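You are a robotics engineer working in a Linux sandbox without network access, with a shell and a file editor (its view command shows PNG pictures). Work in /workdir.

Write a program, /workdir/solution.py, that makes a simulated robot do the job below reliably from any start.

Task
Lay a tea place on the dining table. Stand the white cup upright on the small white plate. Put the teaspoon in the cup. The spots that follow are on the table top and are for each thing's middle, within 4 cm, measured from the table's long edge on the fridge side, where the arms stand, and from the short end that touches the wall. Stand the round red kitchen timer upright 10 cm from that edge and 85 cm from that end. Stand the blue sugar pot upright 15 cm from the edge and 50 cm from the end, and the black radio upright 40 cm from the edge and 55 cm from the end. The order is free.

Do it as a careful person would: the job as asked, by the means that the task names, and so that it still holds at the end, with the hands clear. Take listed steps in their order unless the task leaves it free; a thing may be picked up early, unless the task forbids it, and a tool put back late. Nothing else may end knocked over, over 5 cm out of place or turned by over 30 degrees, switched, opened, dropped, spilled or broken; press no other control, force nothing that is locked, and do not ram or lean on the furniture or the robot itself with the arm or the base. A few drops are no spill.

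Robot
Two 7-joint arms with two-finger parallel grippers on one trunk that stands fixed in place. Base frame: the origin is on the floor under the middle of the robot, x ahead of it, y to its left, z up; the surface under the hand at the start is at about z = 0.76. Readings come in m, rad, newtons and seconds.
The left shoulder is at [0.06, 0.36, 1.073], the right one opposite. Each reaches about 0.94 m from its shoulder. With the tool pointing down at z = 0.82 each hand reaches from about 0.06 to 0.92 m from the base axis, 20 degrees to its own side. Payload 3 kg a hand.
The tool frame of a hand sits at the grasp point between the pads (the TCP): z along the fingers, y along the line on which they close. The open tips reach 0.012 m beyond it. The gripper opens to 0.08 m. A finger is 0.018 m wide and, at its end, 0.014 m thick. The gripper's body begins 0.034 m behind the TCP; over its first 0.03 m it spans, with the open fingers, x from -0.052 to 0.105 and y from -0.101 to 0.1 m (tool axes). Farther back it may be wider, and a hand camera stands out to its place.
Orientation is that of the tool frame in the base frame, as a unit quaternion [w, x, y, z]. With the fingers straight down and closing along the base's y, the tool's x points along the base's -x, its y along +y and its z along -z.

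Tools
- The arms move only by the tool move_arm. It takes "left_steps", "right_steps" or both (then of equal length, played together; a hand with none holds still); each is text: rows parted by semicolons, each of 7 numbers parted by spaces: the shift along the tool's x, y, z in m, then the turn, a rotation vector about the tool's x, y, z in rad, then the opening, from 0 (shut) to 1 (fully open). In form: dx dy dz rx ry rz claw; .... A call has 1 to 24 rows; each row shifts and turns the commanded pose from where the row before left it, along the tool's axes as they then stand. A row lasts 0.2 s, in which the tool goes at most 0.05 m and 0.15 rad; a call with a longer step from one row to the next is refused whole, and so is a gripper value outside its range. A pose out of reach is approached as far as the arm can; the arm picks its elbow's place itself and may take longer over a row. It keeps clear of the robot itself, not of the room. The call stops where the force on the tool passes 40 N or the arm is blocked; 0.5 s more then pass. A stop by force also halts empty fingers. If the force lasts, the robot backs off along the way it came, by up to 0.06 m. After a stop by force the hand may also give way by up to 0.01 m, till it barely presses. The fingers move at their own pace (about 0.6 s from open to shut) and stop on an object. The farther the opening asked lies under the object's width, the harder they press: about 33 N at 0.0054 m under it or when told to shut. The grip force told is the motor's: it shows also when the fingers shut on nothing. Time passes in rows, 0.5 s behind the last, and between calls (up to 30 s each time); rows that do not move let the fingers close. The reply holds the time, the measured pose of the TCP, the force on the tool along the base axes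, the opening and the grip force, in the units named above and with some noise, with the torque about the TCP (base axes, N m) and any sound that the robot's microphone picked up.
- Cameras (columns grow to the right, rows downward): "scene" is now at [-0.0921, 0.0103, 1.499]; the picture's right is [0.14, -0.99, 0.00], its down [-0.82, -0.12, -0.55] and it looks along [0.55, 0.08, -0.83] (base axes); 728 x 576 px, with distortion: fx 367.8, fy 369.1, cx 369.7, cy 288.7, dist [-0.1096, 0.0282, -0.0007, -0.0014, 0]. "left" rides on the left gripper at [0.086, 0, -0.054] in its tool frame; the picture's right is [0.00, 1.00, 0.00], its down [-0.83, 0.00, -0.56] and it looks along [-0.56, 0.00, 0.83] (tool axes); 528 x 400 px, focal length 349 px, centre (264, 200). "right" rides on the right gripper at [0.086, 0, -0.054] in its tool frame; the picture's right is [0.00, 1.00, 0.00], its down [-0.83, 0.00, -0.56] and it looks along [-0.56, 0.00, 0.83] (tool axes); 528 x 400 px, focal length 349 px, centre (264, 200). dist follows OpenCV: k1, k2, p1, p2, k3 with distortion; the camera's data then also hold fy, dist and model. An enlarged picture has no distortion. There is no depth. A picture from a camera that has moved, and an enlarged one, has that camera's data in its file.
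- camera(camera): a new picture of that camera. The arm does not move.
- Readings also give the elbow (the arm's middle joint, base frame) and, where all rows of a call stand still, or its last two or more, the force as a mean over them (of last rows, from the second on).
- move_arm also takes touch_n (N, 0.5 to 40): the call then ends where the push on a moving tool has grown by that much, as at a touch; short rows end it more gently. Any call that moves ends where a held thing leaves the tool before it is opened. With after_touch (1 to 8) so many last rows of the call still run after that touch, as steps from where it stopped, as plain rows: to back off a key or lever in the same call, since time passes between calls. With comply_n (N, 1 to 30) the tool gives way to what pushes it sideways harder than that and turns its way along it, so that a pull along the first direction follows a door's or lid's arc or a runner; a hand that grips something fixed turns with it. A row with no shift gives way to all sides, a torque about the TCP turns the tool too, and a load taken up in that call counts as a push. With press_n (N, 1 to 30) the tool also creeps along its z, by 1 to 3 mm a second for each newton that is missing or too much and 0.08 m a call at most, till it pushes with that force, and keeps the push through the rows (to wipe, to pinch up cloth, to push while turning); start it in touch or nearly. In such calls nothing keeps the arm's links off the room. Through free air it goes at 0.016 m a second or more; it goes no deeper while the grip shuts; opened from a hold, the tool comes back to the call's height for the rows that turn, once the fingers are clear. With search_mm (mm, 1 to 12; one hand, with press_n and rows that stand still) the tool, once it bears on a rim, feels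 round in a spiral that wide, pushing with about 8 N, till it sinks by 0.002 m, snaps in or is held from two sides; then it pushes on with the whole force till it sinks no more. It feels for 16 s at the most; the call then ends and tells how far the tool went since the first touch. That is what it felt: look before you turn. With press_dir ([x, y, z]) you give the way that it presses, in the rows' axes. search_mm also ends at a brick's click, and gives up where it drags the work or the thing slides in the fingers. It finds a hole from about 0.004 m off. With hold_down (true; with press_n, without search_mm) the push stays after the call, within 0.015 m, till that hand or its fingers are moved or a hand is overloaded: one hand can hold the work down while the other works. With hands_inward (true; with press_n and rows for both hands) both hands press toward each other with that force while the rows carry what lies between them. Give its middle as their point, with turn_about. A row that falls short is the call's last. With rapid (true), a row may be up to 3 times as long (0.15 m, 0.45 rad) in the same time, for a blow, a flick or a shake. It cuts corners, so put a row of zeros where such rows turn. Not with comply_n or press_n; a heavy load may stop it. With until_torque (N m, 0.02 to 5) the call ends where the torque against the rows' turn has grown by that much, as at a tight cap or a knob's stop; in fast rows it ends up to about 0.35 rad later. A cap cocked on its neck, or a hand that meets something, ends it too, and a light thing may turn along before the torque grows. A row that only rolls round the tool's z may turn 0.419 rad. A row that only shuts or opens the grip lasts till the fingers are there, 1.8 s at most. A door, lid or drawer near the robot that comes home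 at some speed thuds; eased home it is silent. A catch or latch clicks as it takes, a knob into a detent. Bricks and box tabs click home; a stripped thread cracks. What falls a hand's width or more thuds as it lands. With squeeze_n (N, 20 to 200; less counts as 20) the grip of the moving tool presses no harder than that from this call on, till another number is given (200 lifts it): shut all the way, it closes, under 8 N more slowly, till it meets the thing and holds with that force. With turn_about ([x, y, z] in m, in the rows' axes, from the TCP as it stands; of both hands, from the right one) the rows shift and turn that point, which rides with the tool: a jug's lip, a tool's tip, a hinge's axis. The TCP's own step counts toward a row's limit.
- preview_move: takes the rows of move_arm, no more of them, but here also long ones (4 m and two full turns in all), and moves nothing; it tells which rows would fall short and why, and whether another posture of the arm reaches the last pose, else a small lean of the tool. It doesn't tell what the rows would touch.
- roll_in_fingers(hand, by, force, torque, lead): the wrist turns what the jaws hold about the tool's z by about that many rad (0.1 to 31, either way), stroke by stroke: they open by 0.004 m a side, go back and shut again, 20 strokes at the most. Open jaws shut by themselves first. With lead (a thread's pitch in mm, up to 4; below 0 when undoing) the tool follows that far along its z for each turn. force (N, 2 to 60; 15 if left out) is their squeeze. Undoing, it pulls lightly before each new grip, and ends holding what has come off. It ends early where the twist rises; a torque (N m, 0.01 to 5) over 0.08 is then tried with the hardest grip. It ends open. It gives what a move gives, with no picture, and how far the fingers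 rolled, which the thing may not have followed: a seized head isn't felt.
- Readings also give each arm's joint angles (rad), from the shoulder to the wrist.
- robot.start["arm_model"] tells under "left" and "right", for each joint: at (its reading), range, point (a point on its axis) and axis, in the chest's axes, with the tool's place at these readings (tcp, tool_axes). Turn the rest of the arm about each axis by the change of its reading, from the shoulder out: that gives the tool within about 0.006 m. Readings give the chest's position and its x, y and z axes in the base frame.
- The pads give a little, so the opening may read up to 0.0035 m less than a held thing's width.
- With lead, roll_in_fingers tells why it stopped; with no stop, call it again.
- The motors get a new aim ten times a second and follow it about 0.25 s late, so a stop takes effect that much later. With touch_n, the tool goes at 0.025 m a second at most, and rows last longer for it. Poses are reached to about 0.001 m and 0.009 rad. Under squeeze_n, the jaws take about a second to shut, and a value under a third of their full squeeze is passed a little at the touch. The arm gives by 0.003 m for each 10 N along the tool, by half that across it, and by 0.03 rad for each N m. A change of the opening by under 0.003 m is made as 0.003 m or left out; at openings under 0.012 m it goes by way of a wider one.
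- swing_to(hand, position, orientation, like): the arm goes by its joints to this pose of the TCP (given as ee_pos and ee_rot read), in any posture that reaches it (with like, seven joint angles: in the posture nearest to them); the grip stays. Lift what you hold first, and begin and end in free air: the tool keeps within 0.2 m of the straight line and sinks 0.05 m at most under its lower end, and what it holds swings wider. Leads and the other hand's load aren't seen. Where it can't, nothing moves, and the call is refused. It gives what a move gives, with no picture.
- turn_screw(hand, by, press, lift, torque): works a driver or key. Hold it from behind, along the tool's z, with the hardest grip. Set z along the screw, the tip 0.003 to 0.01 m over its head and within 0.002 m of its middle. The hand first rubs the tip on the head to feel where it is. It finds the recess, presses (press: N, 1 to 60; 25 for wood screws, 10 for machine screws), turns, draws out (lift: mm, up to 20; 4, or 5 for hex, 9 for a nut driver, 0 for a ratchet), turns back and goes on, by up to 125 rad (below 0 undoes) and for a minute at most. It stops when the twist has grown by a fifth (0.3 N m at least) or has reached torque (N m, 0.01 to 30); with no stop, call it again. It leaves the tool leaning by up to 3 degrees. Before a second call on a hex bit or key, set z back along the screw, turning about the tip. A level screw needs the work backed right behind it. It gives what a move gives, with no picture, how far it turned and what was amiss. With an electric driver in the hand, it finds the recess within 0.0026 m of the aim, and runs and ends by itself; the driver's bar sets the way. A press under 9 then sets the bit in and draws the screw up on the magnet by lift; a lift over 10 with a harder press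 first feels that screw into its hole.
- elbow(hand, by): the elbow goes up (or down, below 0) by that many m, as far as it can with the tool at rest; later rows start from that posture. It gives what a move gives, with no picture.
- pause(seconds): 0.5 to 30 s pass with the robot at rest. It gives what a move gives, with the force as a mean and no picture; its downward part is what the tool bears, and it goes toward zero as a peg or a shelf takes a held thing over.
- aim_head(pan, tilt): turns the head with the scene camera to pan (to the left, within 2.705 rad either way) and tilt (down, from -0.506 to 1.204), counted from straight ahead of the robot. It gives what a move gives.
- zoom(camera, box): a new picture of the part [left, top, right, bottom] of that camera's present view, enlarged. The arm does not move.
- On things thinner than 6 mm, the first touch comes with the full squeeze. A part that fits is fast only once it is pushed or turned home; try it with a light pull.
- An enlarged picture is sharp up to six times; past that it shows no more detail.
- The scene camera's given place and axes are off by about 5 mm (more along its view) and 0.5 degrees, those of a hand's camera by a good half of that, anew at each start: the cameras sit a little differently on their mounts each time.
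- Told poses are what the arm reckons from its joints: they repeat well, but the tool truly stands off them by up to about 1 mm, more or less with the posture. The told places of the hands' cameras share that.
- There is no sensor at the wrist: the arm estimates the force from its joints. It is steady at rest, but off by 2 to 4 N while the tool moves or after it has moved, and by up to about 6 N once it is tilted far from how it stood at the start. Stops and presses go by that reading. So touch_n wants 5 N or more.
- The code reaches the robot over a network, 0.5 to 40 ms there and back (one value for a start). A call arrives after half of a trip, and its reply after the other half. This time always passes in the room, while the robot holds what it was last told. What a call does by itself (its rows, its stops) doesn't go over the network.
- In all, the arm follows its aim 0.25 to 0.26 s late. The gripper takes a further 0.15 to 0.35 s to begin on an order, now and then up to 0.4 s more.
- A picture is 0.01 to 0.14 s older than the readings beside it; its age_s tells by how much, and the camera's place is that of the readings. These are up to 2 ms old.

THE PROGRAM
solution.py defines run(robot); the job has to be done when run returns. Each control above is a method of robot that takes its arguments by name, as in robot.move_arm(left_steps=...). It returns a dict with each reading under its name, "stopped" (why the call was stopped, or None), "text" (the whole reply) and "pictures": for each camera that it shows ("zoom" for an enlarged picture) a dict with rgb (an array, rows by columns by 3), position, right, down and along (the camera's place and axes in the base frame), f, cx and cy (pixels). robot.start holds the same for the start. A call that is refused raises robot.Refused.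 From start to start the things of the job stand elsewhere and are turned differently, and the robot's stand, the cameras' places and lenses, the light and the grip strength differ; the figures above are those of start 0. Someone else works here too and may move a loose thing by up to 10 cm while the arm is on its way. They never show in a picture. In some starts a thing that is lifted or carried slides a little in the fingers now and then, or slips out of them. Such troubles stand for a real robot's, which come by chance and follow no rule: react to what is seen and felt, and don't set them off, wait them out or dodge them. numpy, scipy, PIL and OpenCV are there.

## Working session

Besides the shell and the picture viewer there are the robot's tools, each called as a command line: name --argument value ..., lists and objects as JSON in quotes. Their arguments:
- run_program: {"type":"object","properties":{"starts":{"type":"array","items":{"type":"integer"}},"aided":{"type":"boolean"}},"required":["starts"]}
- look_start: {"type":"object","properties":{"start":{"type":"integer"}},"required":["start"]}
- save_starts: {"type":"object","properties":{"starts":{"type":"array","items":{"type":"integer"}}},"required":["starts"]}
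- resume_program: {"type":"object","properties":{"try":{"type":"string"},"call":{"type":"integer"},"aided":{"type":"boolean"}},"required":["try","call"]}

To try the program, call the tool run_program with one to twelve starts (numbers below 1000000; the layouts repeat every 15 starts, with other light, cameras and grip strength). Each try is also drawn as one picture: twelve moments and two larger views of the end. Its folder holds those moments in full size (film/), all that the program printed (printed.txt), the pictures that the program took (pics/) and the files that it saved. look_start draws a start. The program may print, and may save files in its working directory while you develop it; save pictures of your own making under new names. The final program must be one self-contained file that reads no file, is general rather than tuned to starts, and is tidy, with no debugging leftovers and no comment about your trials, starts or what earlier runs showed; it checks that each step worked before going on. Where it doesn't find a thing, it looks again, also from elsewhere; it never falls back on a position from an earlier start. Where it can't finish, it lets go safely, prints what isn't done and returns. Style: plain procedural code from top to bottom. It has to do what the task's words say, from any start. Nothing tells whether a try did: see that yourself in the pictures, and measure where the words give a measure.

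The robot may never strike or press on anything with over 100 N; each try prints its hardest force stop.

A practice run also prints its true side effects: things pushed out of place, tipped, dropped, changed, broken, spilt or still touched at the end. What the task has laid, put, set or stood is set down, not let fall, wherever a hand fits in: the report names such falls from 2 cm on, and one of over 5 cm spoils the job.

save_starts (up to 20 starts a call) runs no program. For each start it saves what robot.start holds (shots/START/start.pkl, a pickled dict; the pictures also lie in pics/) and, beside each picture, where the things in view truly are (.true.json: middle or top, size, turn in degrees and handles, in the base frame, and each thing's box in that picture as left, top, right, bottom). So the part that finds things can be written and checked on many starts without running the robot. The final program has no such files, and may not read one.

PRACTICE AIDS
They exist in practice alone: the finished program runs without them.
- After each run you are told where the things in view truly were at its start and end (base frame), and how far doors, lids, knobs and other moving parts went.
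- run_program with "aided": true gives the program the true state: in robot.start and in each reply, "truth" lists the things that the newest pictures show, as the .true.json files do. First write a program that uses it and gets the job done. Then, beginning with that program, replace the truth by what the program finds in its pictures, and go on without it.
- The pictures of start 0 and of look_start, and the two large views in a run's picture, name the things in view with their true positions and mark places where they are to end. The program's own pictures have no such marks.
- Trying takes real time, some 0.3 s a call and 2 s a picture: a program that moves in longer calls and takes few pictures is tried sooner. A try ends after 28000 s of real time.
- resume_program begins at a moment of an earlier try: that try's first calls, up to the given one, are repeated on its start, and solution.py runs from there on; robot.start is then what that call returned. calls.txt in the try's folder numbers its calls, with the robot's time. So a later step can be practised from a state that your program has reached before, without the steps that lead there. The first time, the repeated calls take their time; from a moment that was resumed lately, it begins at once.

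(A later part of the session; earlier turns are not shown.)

View /workdir/pics/m0.png

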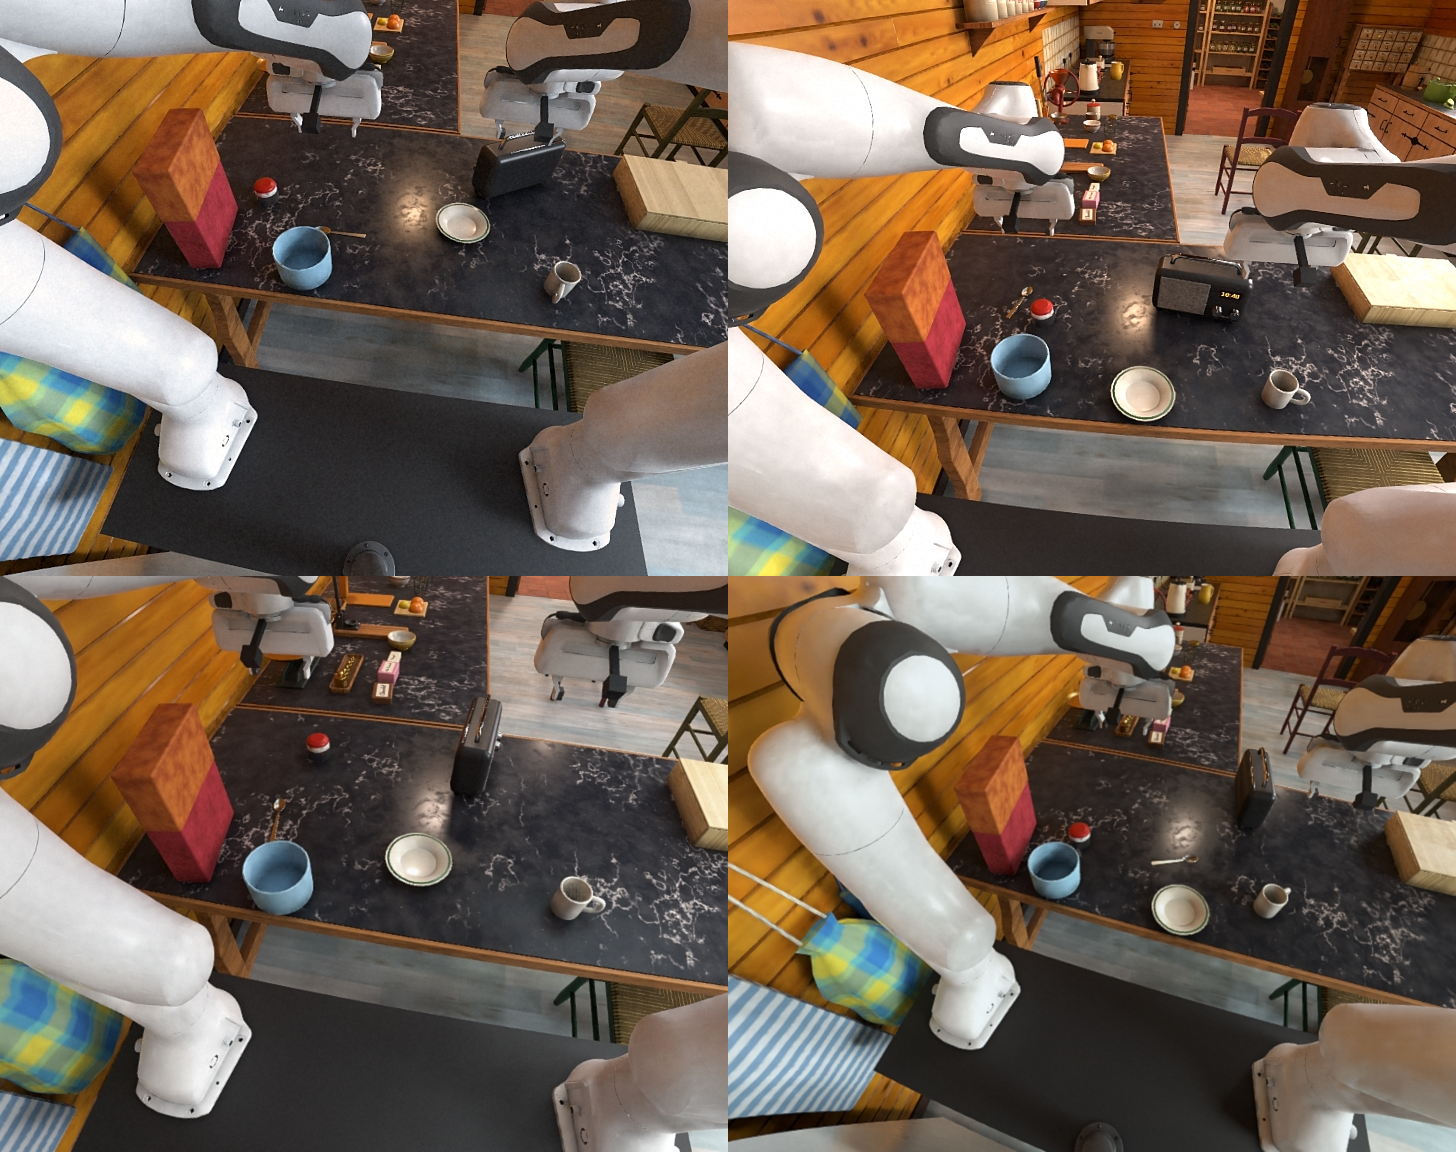

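View /workdir/pics/m1.png

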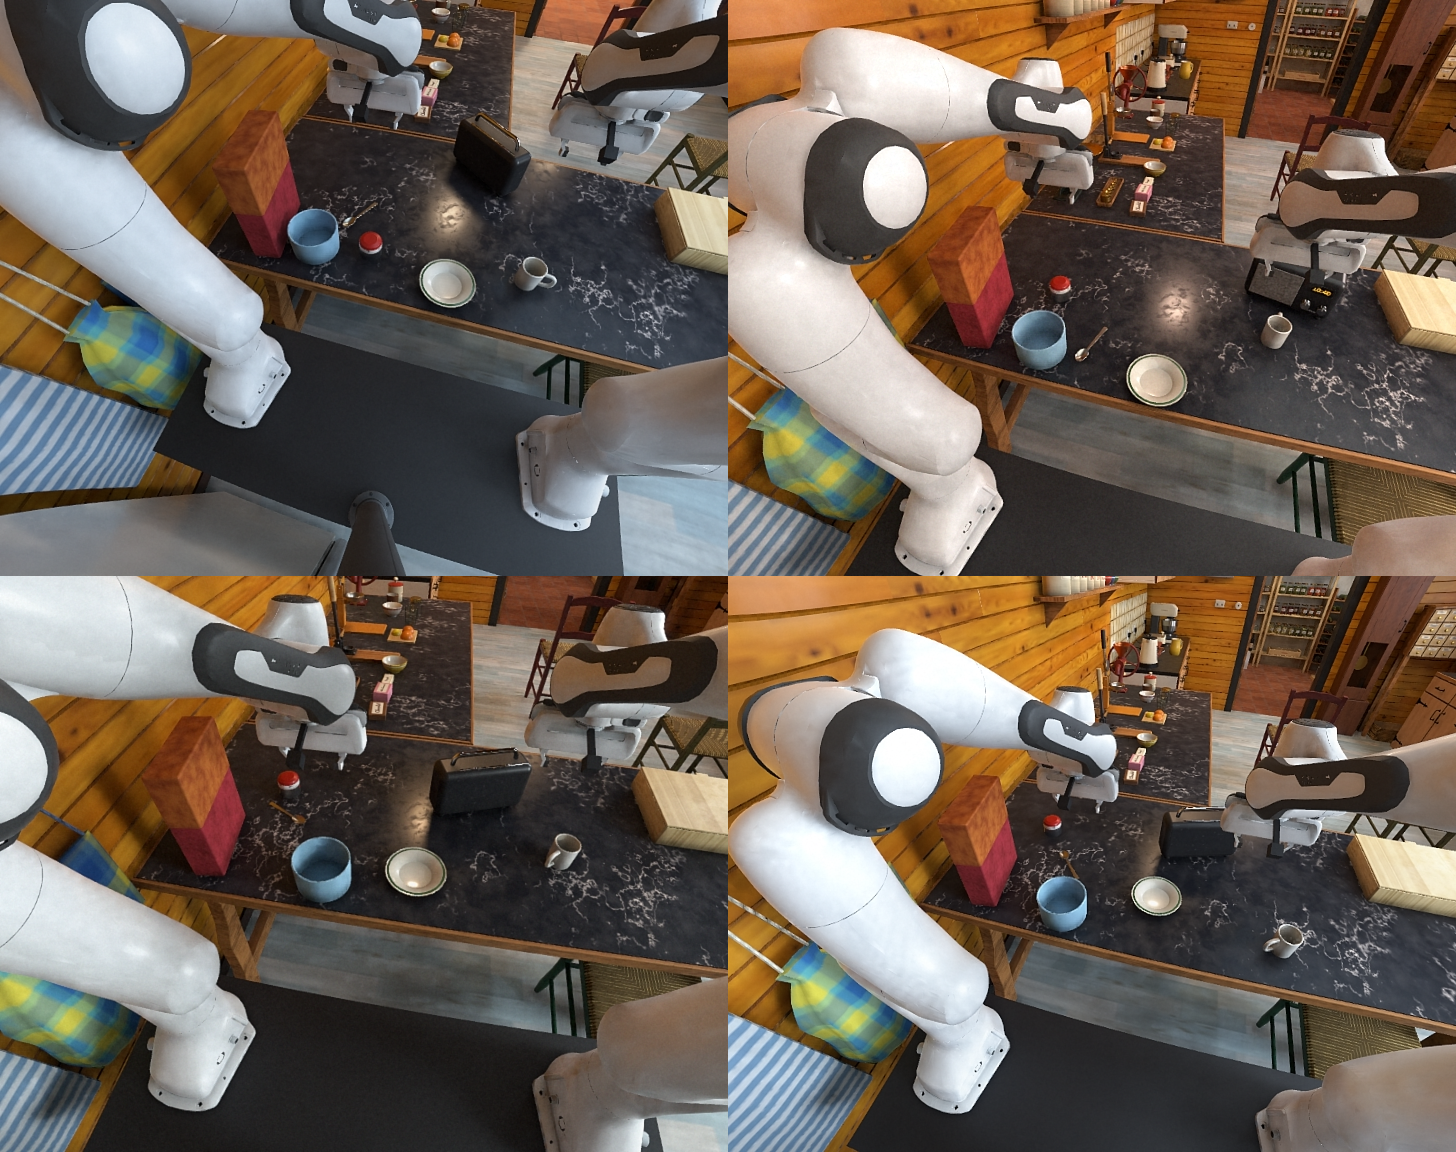

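View /workdir/pics/m2.png

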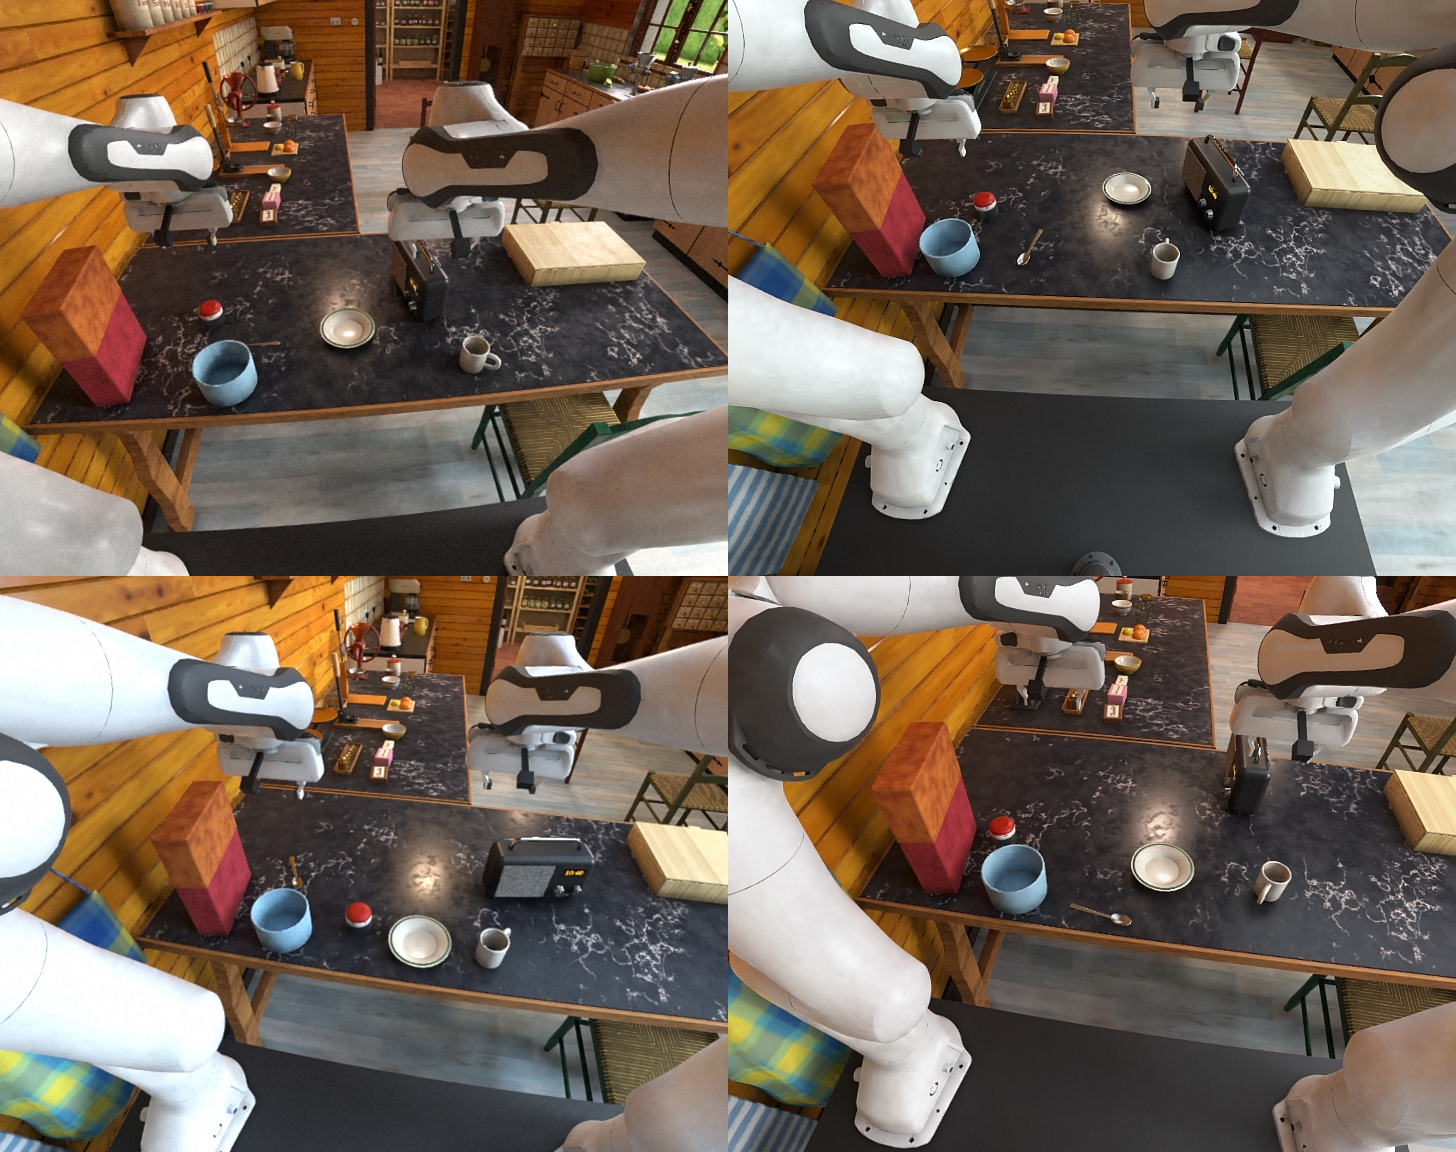

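View /workdir/pics/m3.png

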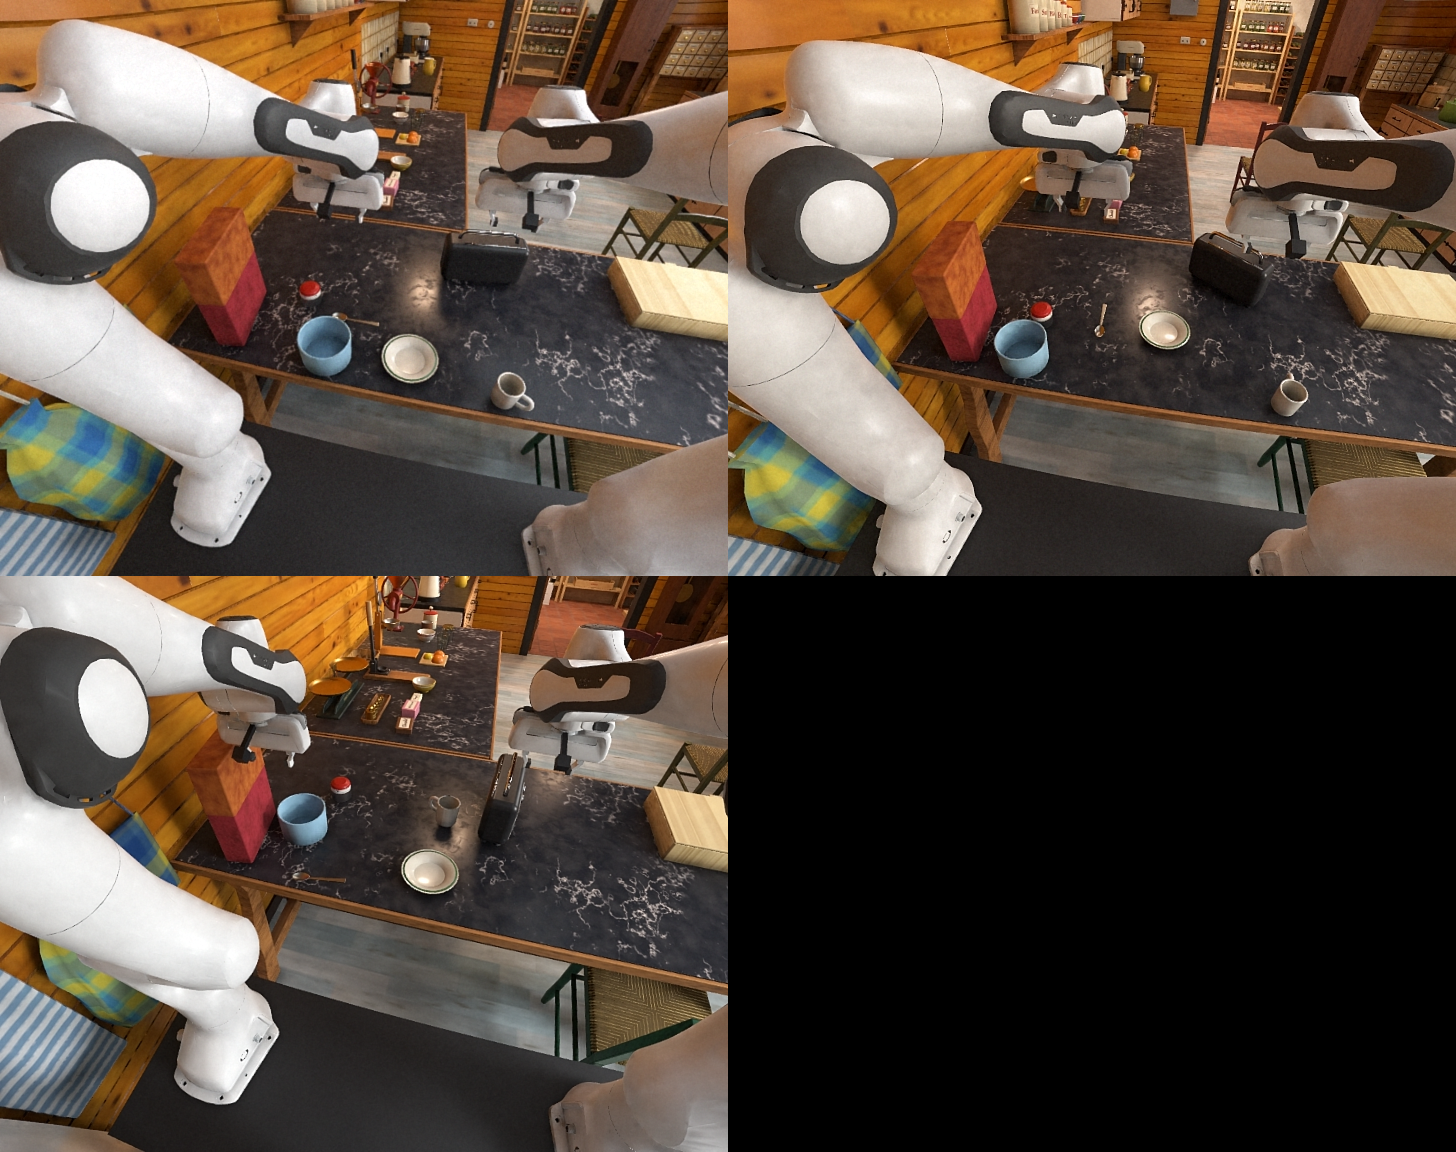

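look_start --start 3

```text
clock: 0.0
left_ee_pos: [0.5968, 0.1831, 1.1247]
left_ee_rot: [0.0, 0.0, 1.0, 0.0]
left_force: [0.0, 0.0, 0.0]
left_torque: [0.0, 0.0, 0.0]
left_finger_gap: 0.0799
left_grasp_force: 0.1
left_joint angles: [0.229, 0.017, 0.093, 1.908, -0.002, 1.216, 0.319]
left_elbow: [0.1439, 0.3328, 1.387]
right_ee_pos: [0.5281, -0.294, 1.0953]
right_ee_rot: [0.0, 0.0, 1.0, 0.0]
right_force: [0.0, 0.0, 0.0]
right_torque: [0.0, 0.0, 0.0]
right_finger_gap: 0.0799
right_grasp_force: 0.0
right_joint angles: [0.065, -0.243, 0.07, 2.276, 0.019, 1.108, 0.126]
right_elbow: [0.0629, -0.3541, 1.4001]
chest position: [0.0001, 0.0001, 1.0731]
chest axes: [[1.0, 0.0, 0.0], [0.0, 1.0, 0.0], [0.0, 0.0, 1.0]]
head pan, tilt: [0.302, 0.918]
pictures: runs/002_start3/pics/000_scene.png, runs/002_start3/pics/000_right.png, runs/002_start3/pics/000_left.png
```

View /workdir/runs/002_start3/pics/000_scene.png

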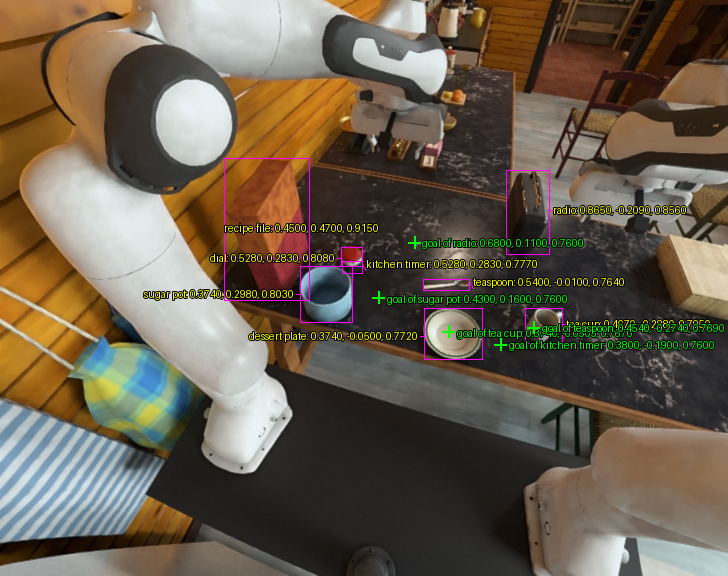

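```bash
cd /workdir; python3 -c "
from PIL import Image
im=Image.new('RGB',(528*4,400*4))
for s in range(8):
    for j,c in enumerate(['left','right']):
        im.paste(Image.open(f'shots/{s}/pics/000_{c}.png'),(((s%2)*2+j)*528,(s//2)*400))
im.save('pics/h0.png')
"; for s in 0 1 2 5 10; do cat shots/$s/pics/000_scene.json; echo; cat shots/$s/pics/000_left.json; echo; done; python3 - <<'E'
import json
for s in range(15):
    for t in json.load(open(f'/workdir/shots/{s}/pics/000_scene.true.json'))['things']:
        if 'moves' in t: print(s,t)
E
```

```text
{"position": [-0.0921, 0.0103, 1.499], "right": [0.1419, -0.9899, 0.0], "down": [-0.8238, -0.1181, -0.5544], "along": [0.5488, 0.0787, -0.8323], "f": 367.8, "cx": 369.7, "cy": 288.7, "fy": 369.1, "dist": [-0.1096, 0.0282, -0.0007, -0.0014, 0], "model": "radial", "age_s": 0.039}
{"position": [0.4351, 0.186, 1.1559], "right": [-0.0006, 1.0, 0.0009], "down": [0.8284, 0.0, 0.5601], "along": [0.5601, 0.0011, -0.8284], "f": 348.9, "cx": 264.0, "cy": 200.0, "age_s": 0.047}
{"position": [-0.0773, 0.0082, 1.5207], "right": [0.095, -0.9955, 0.0], "down": [-0.6508, -0.0621, -0.7567], "along": [0.7533, 0.0719, -0.6537], "f": 370.1, "cx": 369.7, "cy": 288.7, "fy": 371.4, "dist": [-0.1096, 0.0282, -0.0007, -0.0014, 0], "model": "radial", "age_s": 0.036}
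{"position": [0.4993, 0.2178, 1.1556], "right": [-0.0007, 1.0, -0.0008], "down": [0.8271, 0.001, 0.5621], "along": [0.5621, -0.0003, -0.8271], "f": 348.9, "cx": 264.0, "cy": 200.0, "age_s": 0.032}
{"position": [-0.0891, 0.0145, 1.5034], "right": [0.1899, -0.9818, 0.0], "down": [-0.7836, -0.1515, -0.6025], "along": [0.5916, 0.1144, -0.7981], "f": 409.7, "cx": 369.7, "cy": 288.7, "fy": 411.2, "dist": [-0.1096, 0.0282, -0.0007, -0.0014, 0], "model": "radial", "age_s": 0.035}
{"position": [0.492, 0.3106, 1.1988], "right": [-0.0004, 1.0, 0.0002], "down": [0.8267, 0.0001, 0.5627], "along": [0.5627, 0.0004, -0.8267], "f": 348.9, "cx": 264.0, "cy": 200.0, "age_s": 0.026}
{"position": [-0.0815, 0.0233, 1.518], "right": [0.2721, -0.9623, 0.0], "down": [-0.6525, -0.1845, -0.735], "along": [0.7073, 0.2, -0.678], "f": 351.8, "cx": 369.7, "cy": 288.7, "fy": 353.1, "dist": [-0.1096, 0.0282, -0.0007, -0.0014, 0], "model": "radial", "age_s": 0.03}
{"position": [0.5212, 0.3343, 1.1808], "right": [-0.0008, 1.0, -0.0009], "down": [0.8268, 0.0011, 0.5625], "along": [0.5625, -0.0003, -0.8268], "f": 348.9, "cx": 264.0, "cy": 200.0, "age_s": 0.048}
{"position": [-0.0795, 0.015, 1.5183], "right": [0.1748, -0.9846, 0.0], "down": [-0.6653, -0.1181, -0.7372], "along": [0.7258, 0.1289, -0.6757], "f": 375.4, "cx": 369.7, "cy": 288.7, "fy": 376.7, "dist": [-0.1096, 0.0282, -0.0007, -0.0014, 0], "model": "radial", "age_s": 0.024}
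{"position": [0.4357, 0.3216, 1.1696], "right": [-0.002, 1.0, 0.0003], "down": [0.8278, 0.0015, 0.5611], "along": [0.5611, 0.0014, -0.8278], "f": 348.9, "cx": 264.0, "cy": 200.0, "age_s": 0.019}
0 {'name': 'radio tuning knob', 'centre': [0.833, -0.178, 0.816], 'handles': [[0.834, -0.177, 0.816]], 'moves': 'turns', 'axis': [-0.86, -0.52, 0.0], 'pivot': [0.826, -0.182, 0.816], 'now': 0.0, 'shut_open': [0.0, 270.0]}
0 {'name': 'dial', 'centre': [0.661, 0.421, 0.808], 'moves': 'turns', 'axis': [0.0, 0.0, -1.0], 'pivot': [0.661, 0.421, 0.799], 'now': 0.0, 'shut_open': [0.0, 355.0], 'box': [253, 177, 277, 198]}
1 {'name': 'dial', 'centre': [0.65, 0.23, 0.808], 'moves': 'turns', 'axis': [0.0, 0.0, -1.0], 'pivot': [0.65, 0.23, 0.799], 'now': 0.0, 'shut_open': [0.0, 355.0], 'box': [303, 299, 325, 320]}
1 {'name': 'radio tuning knob', 'centre': [0.665, -0.295, 0.816], 'handles': [[0.664, -0.295, 0.816]], 'moves': 'turns', 'axis': [0.99, -0.17, 0.0], 'pivot': [0.674, -0.297, 0.816], 'now': 0.0, 'shut_open': [0.0, 270.0], 'box': [500, 309, 512, 320]}
1 {'name': 'radio volume knob', 'centre': [0.673, -0.249, 0.816], 'handles': [[0.672, -0.249, 0.816]], 'moves': 'turns', 'axis': [0.99, -0.17, 0.0], 'pivot': [0.682, -0.251, 0.816], 'now': 0.0, 'shut_open': [0.0, 270.0], 'box': [484, 306, 494, 317]}
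2 {'name': 'dial', 'centre': [0.822, 0.343, 0.808], 'moves': 'turns', 'axis': [0.0, 0.0, -1.0], 'pivot': [0.822, 0.343, 0.799], 'now': 0.0, 'shut_open': [0.0, 355.0], 'box': [306, 157, 330, 177]}
3 {'name': 'dial', 'centre': [0.528, 0.283, 0.808], 'moves': 'turns', 'axis': [0.0, 0.0, -1.0], 'pivot': [0.528, 0.283, 0.799], 'now': 0.0, 'shut_open': [0.0, 355.0], 'box': [341, 247, 362, 266]}
4 {'name': 'dial', 'centre': [0.439, 0.178, 0.808], 'moves': 'turns', 'axis': [0.0, 0.0, -1.0], 'pivot': [0.439, 0.178, 0.799], 'now': 0.0, 'shut_open': [0.0, 355.0], 'box': [359, 231, 382, 254]}
5 {'name': 'dial', 'centre': [0.65, 0.353, 0.808], 'moves': 'turns', 'axis': [0.0, 0.0, -1.0], 'pivot': [0.65, 0.353, 0.799], 'now': 0.0, 'shut_open': [0.0, 355.0], 'box': [322, 276, 342, 294]}
5 {'name': 'radio volume knob', 'centre': [0.751, -0.365, 0.816], 'handles': [[0.75, -0.365, 0.816]], 'moves': 'turns', 'axis': [0.96, -0.27, 0.0], 'pivot': [0.759, -0.368, 0.816], 'now': 0.0, 'shut_open': [0.0, 270.0], 'box': [572, 299, 582, 310]}
5 {'name': 'radio tuning knob', 'centre': [0.739, -0.41, 0.816], 'handles': [[0.737, -0.41, 0.816]], 'moves': 'turns', 'axis': [0.96, -0.27, 0.0], 'pivot': [0.747, -0.413, 0.816], 'now': 0.0, 'shut_open': [0.0, 270.0], 'box': [588, 305, 599, 316]}
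6 {'name': 'dial', 'centre': [0.731, 0.401, 0.808], 'moves': 'turns', 'axis': [0.0, 0.0, -1.0], 'pivot': [0.731, 0.401, 0.799], 'now': 0.0, 'shut_open': [0.0, 355.0], 'box': [277, 195, 299, 214]}
6 {'name': 'radio tuning knob', 'centre': [0.786, -0.026, 0.816], 'handles': [[0.788, -0.025, 0.816]], 'moves': 'turns', 'axis': [-0.93, -0.36, 0.0], 'pivot': [0.778, -0.029, 0.816], 'now': 0.0, 'shut_open': [0.0, 270.0]}
7 {'name': 'dial', 'centre': [0.771, 0.426, 0.808], 'moves': 'turns', 'axis': [0.0, 0.0, -1.0], 'pivot': [0.771, 0.426, 0.799], 'now': 0.0, 'shut_open': [0.0, 355.0], 'box': [315, 239, 333, 254]}
7 {'name': 'radio tuning knob', 'centre': [0.821, 0.021, 0.816], 'handles': [[0.823, 0.022, 0.816]], 'moves': 'turns', 'axis': [-0.95, -0.31, 0.0], 'pivot': [0.813, 0.019, 0.816], 'now': 0.0, 'shut_open': [0.0, 270.0]}
8 {'name': 'dial', 'centre': [0.71, 0.365, 0.808], 'moves': 'turns', 'axis': [0.0, 0.0, -1.0], 'pivot': [0.71, 0.365, 0.799], 'now': 0.0, 'shut_open': [0.0, 355.0], 'box': [199, 300, 222, 321]}
8 {'name': 'radio tuning knob', 'centre': [0.662, -0.196, 0.816], 'handles': [[0.662, -0.194, 0.816]], 'moves': 'turns', 'axis': [0.18, -0.98, 0.0], 'pivot': [0.663, -0.204, 0.816], 'now': 0.0, 'shut_open': [0.0, 270.0], 'box': [408, 301, 416, 311]}
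8 {'name': 'radio volume knob', 'centre': [0.708, -0.187, 0.816], 'handles': [[0.708, -0.186, 0.816]], 'moves': 'turns', 'axis': [0.18, -0.98, 0.0], 'pivot': [0.709, -0.196, 0.816], 'now': 0.0, 'shut_open': [0.0, 270.0], 'box': [402, 291, 411, 301]}
9 {'name': 'dial', 'centre': [0.69, 0.362, 0.808], 'moves': 'turns', 'axis': [0.0, 0.0, -1.0], 'pivot': [0.69, 0.362, 0.799], 'now': 0.0, 'shut_open': [0.0, 355.0], 'box': [245, 192, 268, 211]}
9 {'name': 'radio tuning knob', 'centre': [0.65, -0.271, 0.816], 'handles': [[0.65, -0.269, 0.816]], 'moves': 'turns', 'axis': [0.27, -0.96, 0.0], 'pivot': [0.652, -0.279, 0.816], 'now': 0.0, 'shut_open': [0.0, 270.0], 'box': [476, 210, 485, 220]}
9 {'name': 'radio volume knob', 'centre': [0.695, -0.258, 0.816], 'handles': [[0.695, -0.257, 0.816]], 'moves': 'turns', 'axis': [0.27, -0.96, 0.0], 'pivot': [0.698, -0.266, 0.816], 'now': 0.0, 'shut_open': [0.0, 270.0], 'box': [469, 198, 478, 209]}
10 {'name': 'dial', 'centre': [0.488, 0.154, 0.808], 'moves': 'turns', 'axis': [0.0, 0.0, -1.0], 'pivot': [0.488, 0.154, 0.799], 'now': 0.0, 'shut_open': [0.0, 355.0], 'box': [345, 326, 372, 351]}
10 {'name': 'radio volume knob', 'centre': [0.639, -0.345, 0.816], 'handles': [[0.637, -0.345, 0.816]], 'moves': 'turns', 'axis': [0.99, 0.16, 0.0], 'pivot': [0.647, -0.343, 0.816], 'now': 0.0, 'shut_open': [0.0, 270.0], 'box': [553, 310, 564, 321]}
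10 {'name': 'radio tuning knob', 'centre': [0.646, -0.391, 0.816], 'handles': [[0.645, -0.391, 0.816]], 'moves': 'turns', 'axis': [0.99, 0.16, 0.0], 'pivot': [0.655, -0.39, 0.816], 'now': 0.0, 'shut_open': [0.0, 270.0], 'box': [569, 310, 582, 320]}
11 {'name': 'dial', 'centre': [0.58, 0.359, 0.808], 'moves': 'turns', 'axis': [0.0, 0.0, -1.0], 'pivot': [0.58, 0.359, 0.799], 'now': 0.0, 'shut_open': [0.0, 355.0], 'box': [261, 240, 287, 264]}
11 {'name': 'radio tuning knob', 'centre': [0.795, -0.193, 0.816], 'handles': [[0.795, -0.191, 0.816]], 'moves': 'turns', 'axis': [-0.03, -1.0, 0.0], 'pivot': [0.794, -0.201, 0.816], 'now': 0.0, 'shut_open': [0.0, 270.0], 'box': [495, 212, 503, 223]}
11 {'name': 'radio volume knob', 'centre': [0.841, -0.194, 0.816], 'handles': [[0.842, -0.193, 0.816]], 'moves': 'turns', 'axis': [-0.03, -1.0, 0.0], 'pivot': [0.841, -0.203, 0.816], 'now': 0.0, 'shut_open': [0.0, 270.0], 'box': [495, 201, 502, 211]}
12 {'name': 'dial', 'centre': [0.559, 0.342, 0.808], 'moves': 'turns', 'axis': [0.0, 0.0, -1.0], 'pivot': [0.559, 0.342, 0.799], 'now': 0.0, 'shut_open': [0.0, 355.0], 'box': [299, 280, 321, 300]}
12 {'name': 'radio tuning knob', 'centre': [0.828, -0.065, 0.816], 'handles': [[0.829, -0.065, 0.816]], 'moves': 'turns', 'axis': [-0.99, -0.1, 0.0], 'pivot': [0.82, -0.066, 0.816], 'now': 0.0, 'shut_open': [0.0, 270.0]}
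13 {'name': 'dial', 'centre': [0.576, 0.285, 0.808], 'moves': 'turns', 'axis': [0.0, 0.0, -1.0], 'pivot': [0.576, 0.285, 0.799], 'now': 0.0, 'shut_open': [0.0, 355.0], 'box': [303, 301, 324, 321]}
14 {'name': 'radio volume knob', 'centre': [0.858, -0.173, 0.816], 'handles': [[0.858, -0.174, 0.816]], 'moves': 'turns', 'axis': [0.11, 0.99, 0.0], 'pivot': [0.859, -0.164, 0.816], 'now': 0.0, 'shut_open': [0.0, 270.0]}
14 {'name': 'radio tuning knob', 'centre': [0.905, -0.178, 0.816], 'handles': [[0.905, -0.18, 0.816]], 'moves': 'turns', 'axis': [0.11, 0.99, 0.0], 'pivot': [0.906, -0.17, 0.816], 'now': 0.0, 'shut_open': [0.0, 270.0]}
14 {'name': 'dial', 'centre': [0.786, 0.374, 0.808], 'moves': 'turns', 'axis': [0.0, 0.0, -1.0], 'pivot': [0.786, 0.374, 0.799], 'now': 0.0, 'shut_open': [0.0, 355.0], 'box': [331, 201, 351, 218]}
```

View /workdir/pics/h0.png

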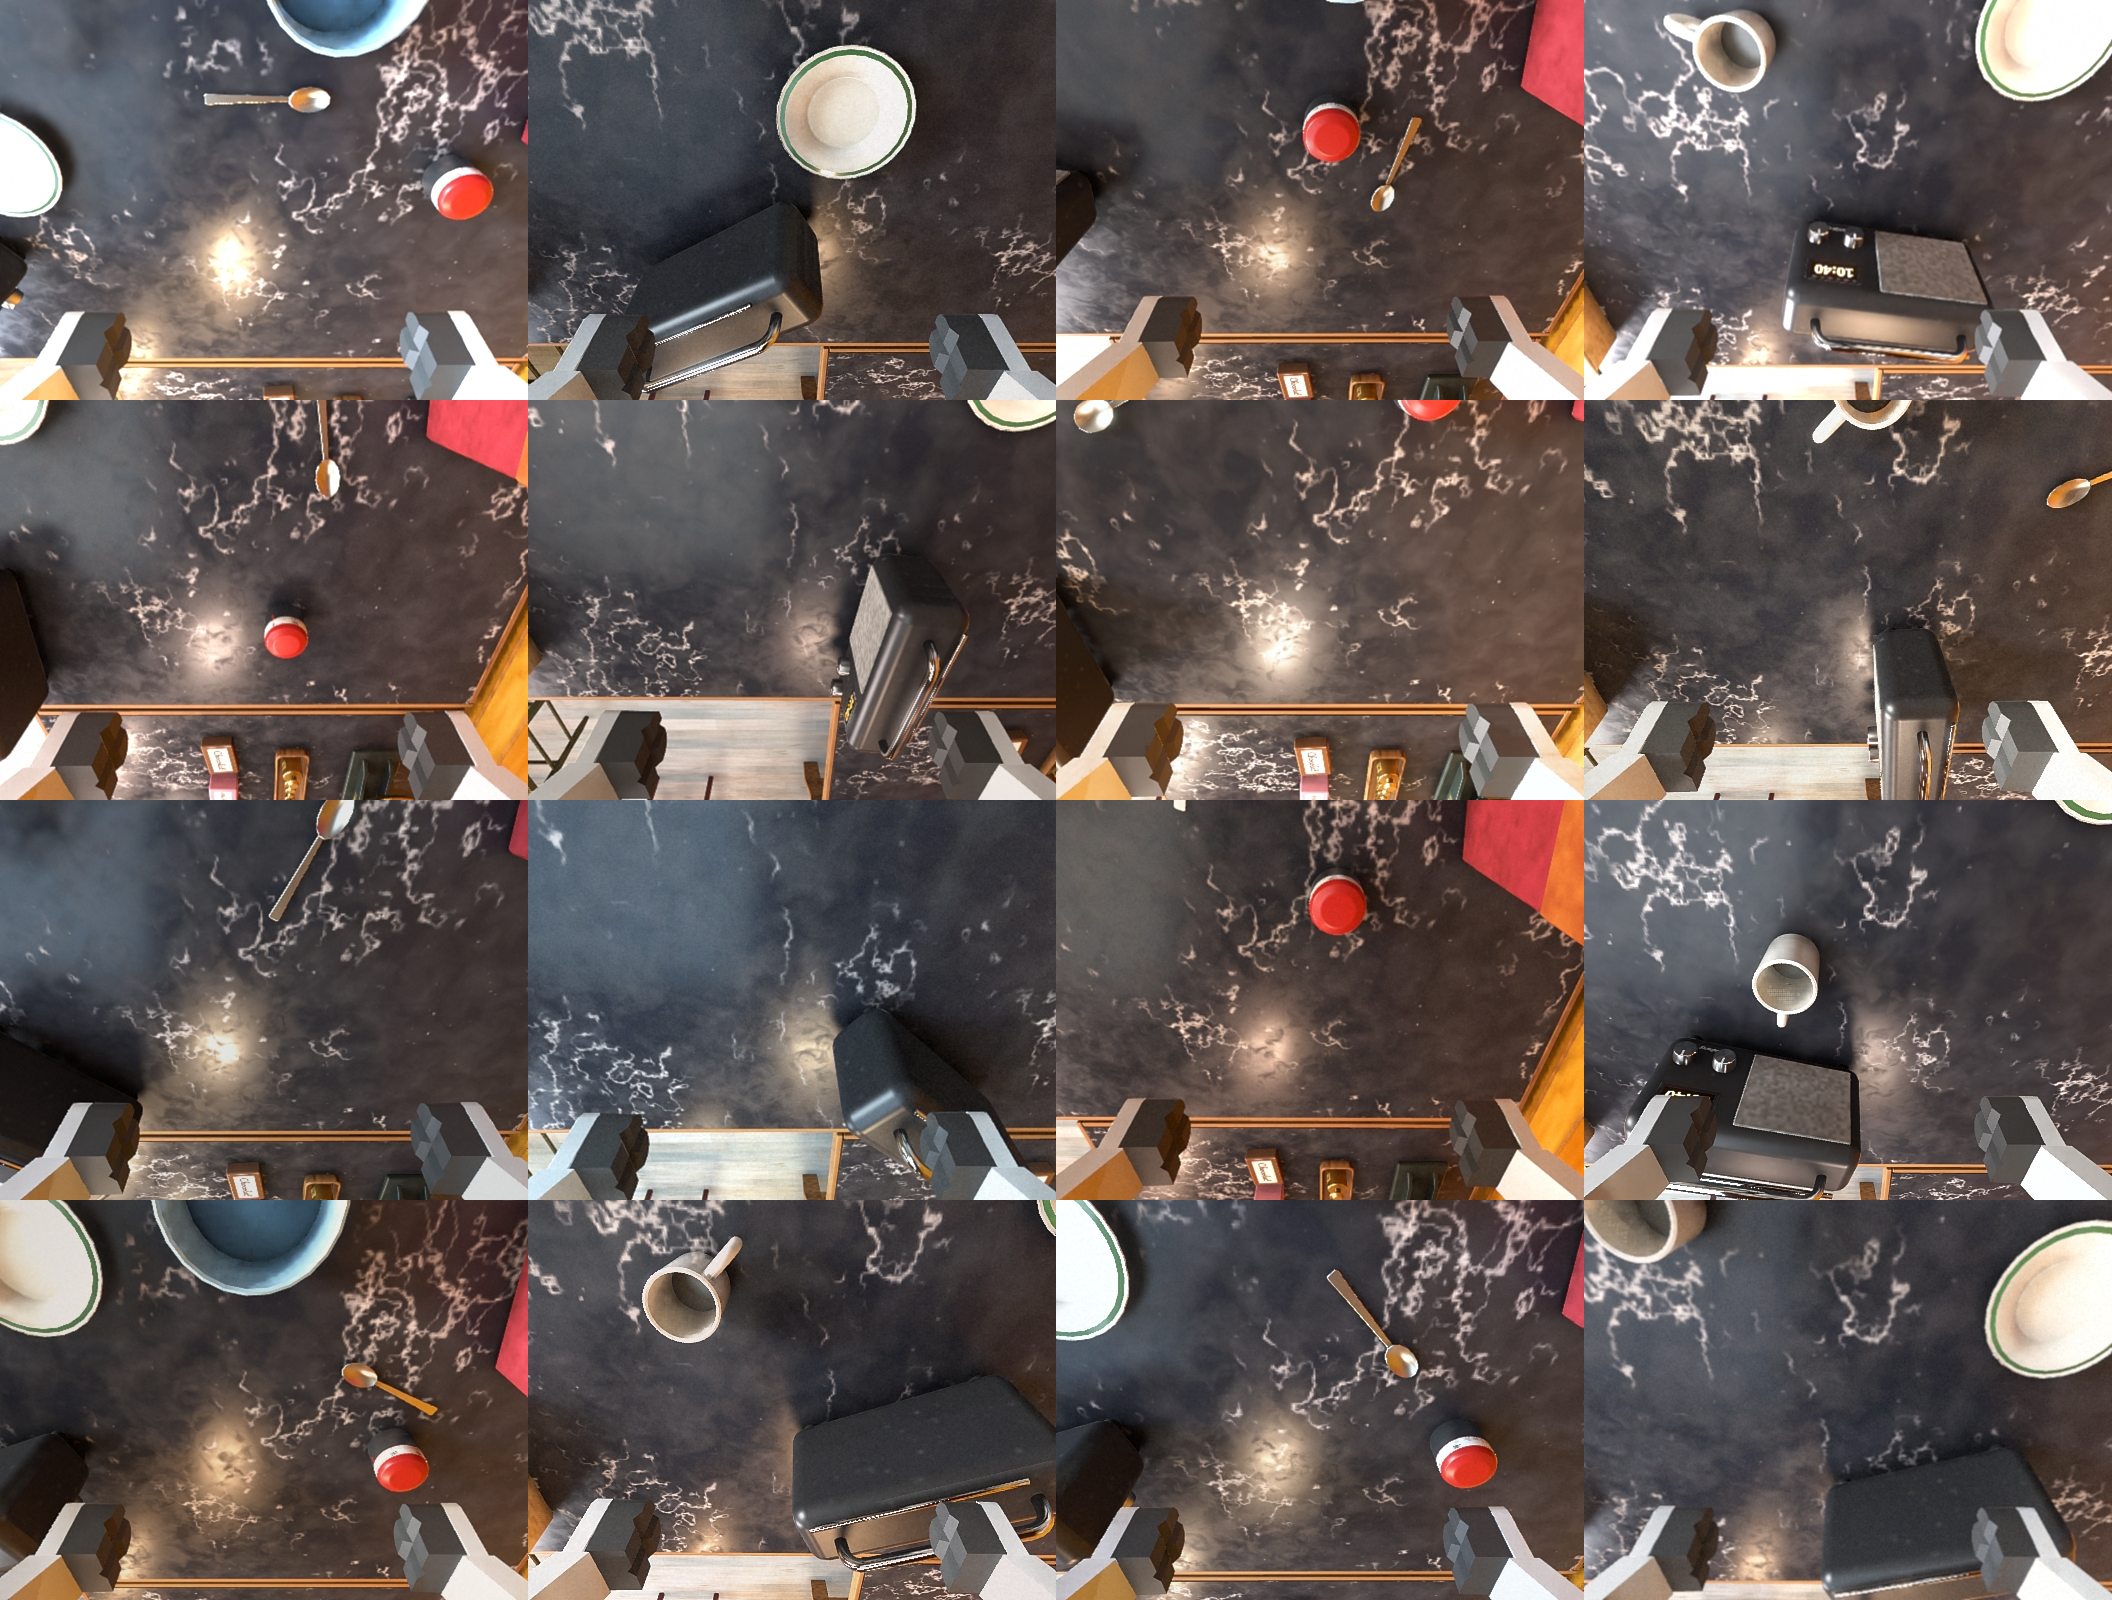

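```bash
cd /workdir; mkdir -p dev; cat > dev/base.py <<'E'
import numpy as np, cv2, pickle, time
from scipy.spatial.transform import Rotation as Rot
def qR(q): return Rot.from_quat([q[1],q[2],q[3],q[0]]).as_matrix()
def down(yaw=0.0):
    return Rot.from_euler('z',yaw).as_matrix()@np.diag([-1.,1,-1])
def rows(p0,R0,p1,R1,claw,step=0.045,turn=0.14):
    rv=Rot.from_matrix(R0.T@R1).as_rotvec()
    n=max(1,int(np.ceil(max(np.linalg.norm(p1-p0)/step,np.linalg.norm(rv)/turn))))
    out=[];R=R0
    for i in range(n):
        out.append([*(R.T@(p1-p0)/n),*(rv/n),claw]); R=R@Rot.from_rotvec(rv/n).as_matrix()
    return out
def txt(r): return ';'.join(' '.join('%.5f'%v for v in x) for x in r)
def project(pic,P):
    P=np.asarray(P,float)-pic['position']
    z=P@pic['along'];x=P@pic['right']/z;y=P@pic['down']/z
    if 'dist' in pic and pic['dist'] is not None:
        k1,k2,p1,p2,k3=pic['dist'];r=x*x+y*y;k=1+r*(k1+r*(k2+r*k3))
        x,y=x*k+2*p1*x*y+p2*(r+2*x*x),y*k+p1*(r+2*y*y)+2*p2*x*y
    return np.stack([pic['f']*x+pic['cx'],pic.get('fy',pic['f'])*y+pic['cy']],-1)
E
cat dev/base.py > solution.py; cat >> solution.py <<'E'
def run(robot):
    s=robot.start
    print([m for m in dir(robot) if not m.startswith('_')])
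    T={t['name']:t for t in s['truth']}
    log={}
    def go(h,p,R,claw=1):
        nonlocal s
        r=rows(np.array(s[h+'_ee_pos']),qR(s[h+'_ee_rot']),np.array(p),R,claw)
        for i in range(0,len(r),24):
            t=time.time()
            s=robot.move_arm(**{h+'_steps':txt(r[i:i+24])})
            print('dt',time.time()-t,list(s['pictures']))
        print(s['text'])
        return s
    go('left',[s['left_ee_pos'][0],s['left_ee_pos'][1],1.2],down())
    go('left',[0.45,0.36,1.25],down())
    go('right',[0.45,-0.45,1.25],down())
    print(s.keys())
    r=robot.aim_head(pan=0.08,tilt=0.8); print(r['text'],list(r['pictures']))
    r=robot.camera(camera='scene'); print(r['text'],list(r['pictures']))
    pic=r['pictures']['scene'];log['scene']=pic
    for n,sz in [('tea cup',50),('dessert plate',50),('teaspoon',50),('kitchen timer',50),('sugar pot',50),('radio',70)]:
        u,v=project(pic,T[n]['centre'])
        r=robot.zoom(camera='scene',box=[int(u-sz),int(v-sz),int(u+sz),int(v+sz)])
        print(r['text']); z=r['pictures']['zoom']; print({k:(x if k!='rgb' else x.shape) for k,x in z.items()})
        log[n]=z
    r=robot.zoom(camera='scene',box=[150,170,550,400]);z=r['pictures']['zoom'];log['wide']=z
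    print({k:(x if k!='rgb' else x.shape) for k,x in z.items()})
    r=robot.preview_move(right_steps='-0.5 0 0.2 0 0 0 1');print(r)
    go('right',[0.62,-0.25,1.15],down())
    go('right',[0.66,-0.23,1.05],down()@Rot.from_rotvec([0,-0.3,0]).as_matrix())
    log['r1']=robot.camera(camera='right')['pictures']['right']
    r=robot.zoom(camera='right',box=[100,50,400,300]);z=r['pictures']['zoom'];log['rz']=z
    print({k:(x if k!='rgb' else x.shape) for k,x in z.items()})
    r=robot.pause(seconds=0.5);print(r['text'])
    pickle.dump(log,open('log.pkl','wb'))
E
```

```text
(no output)
```

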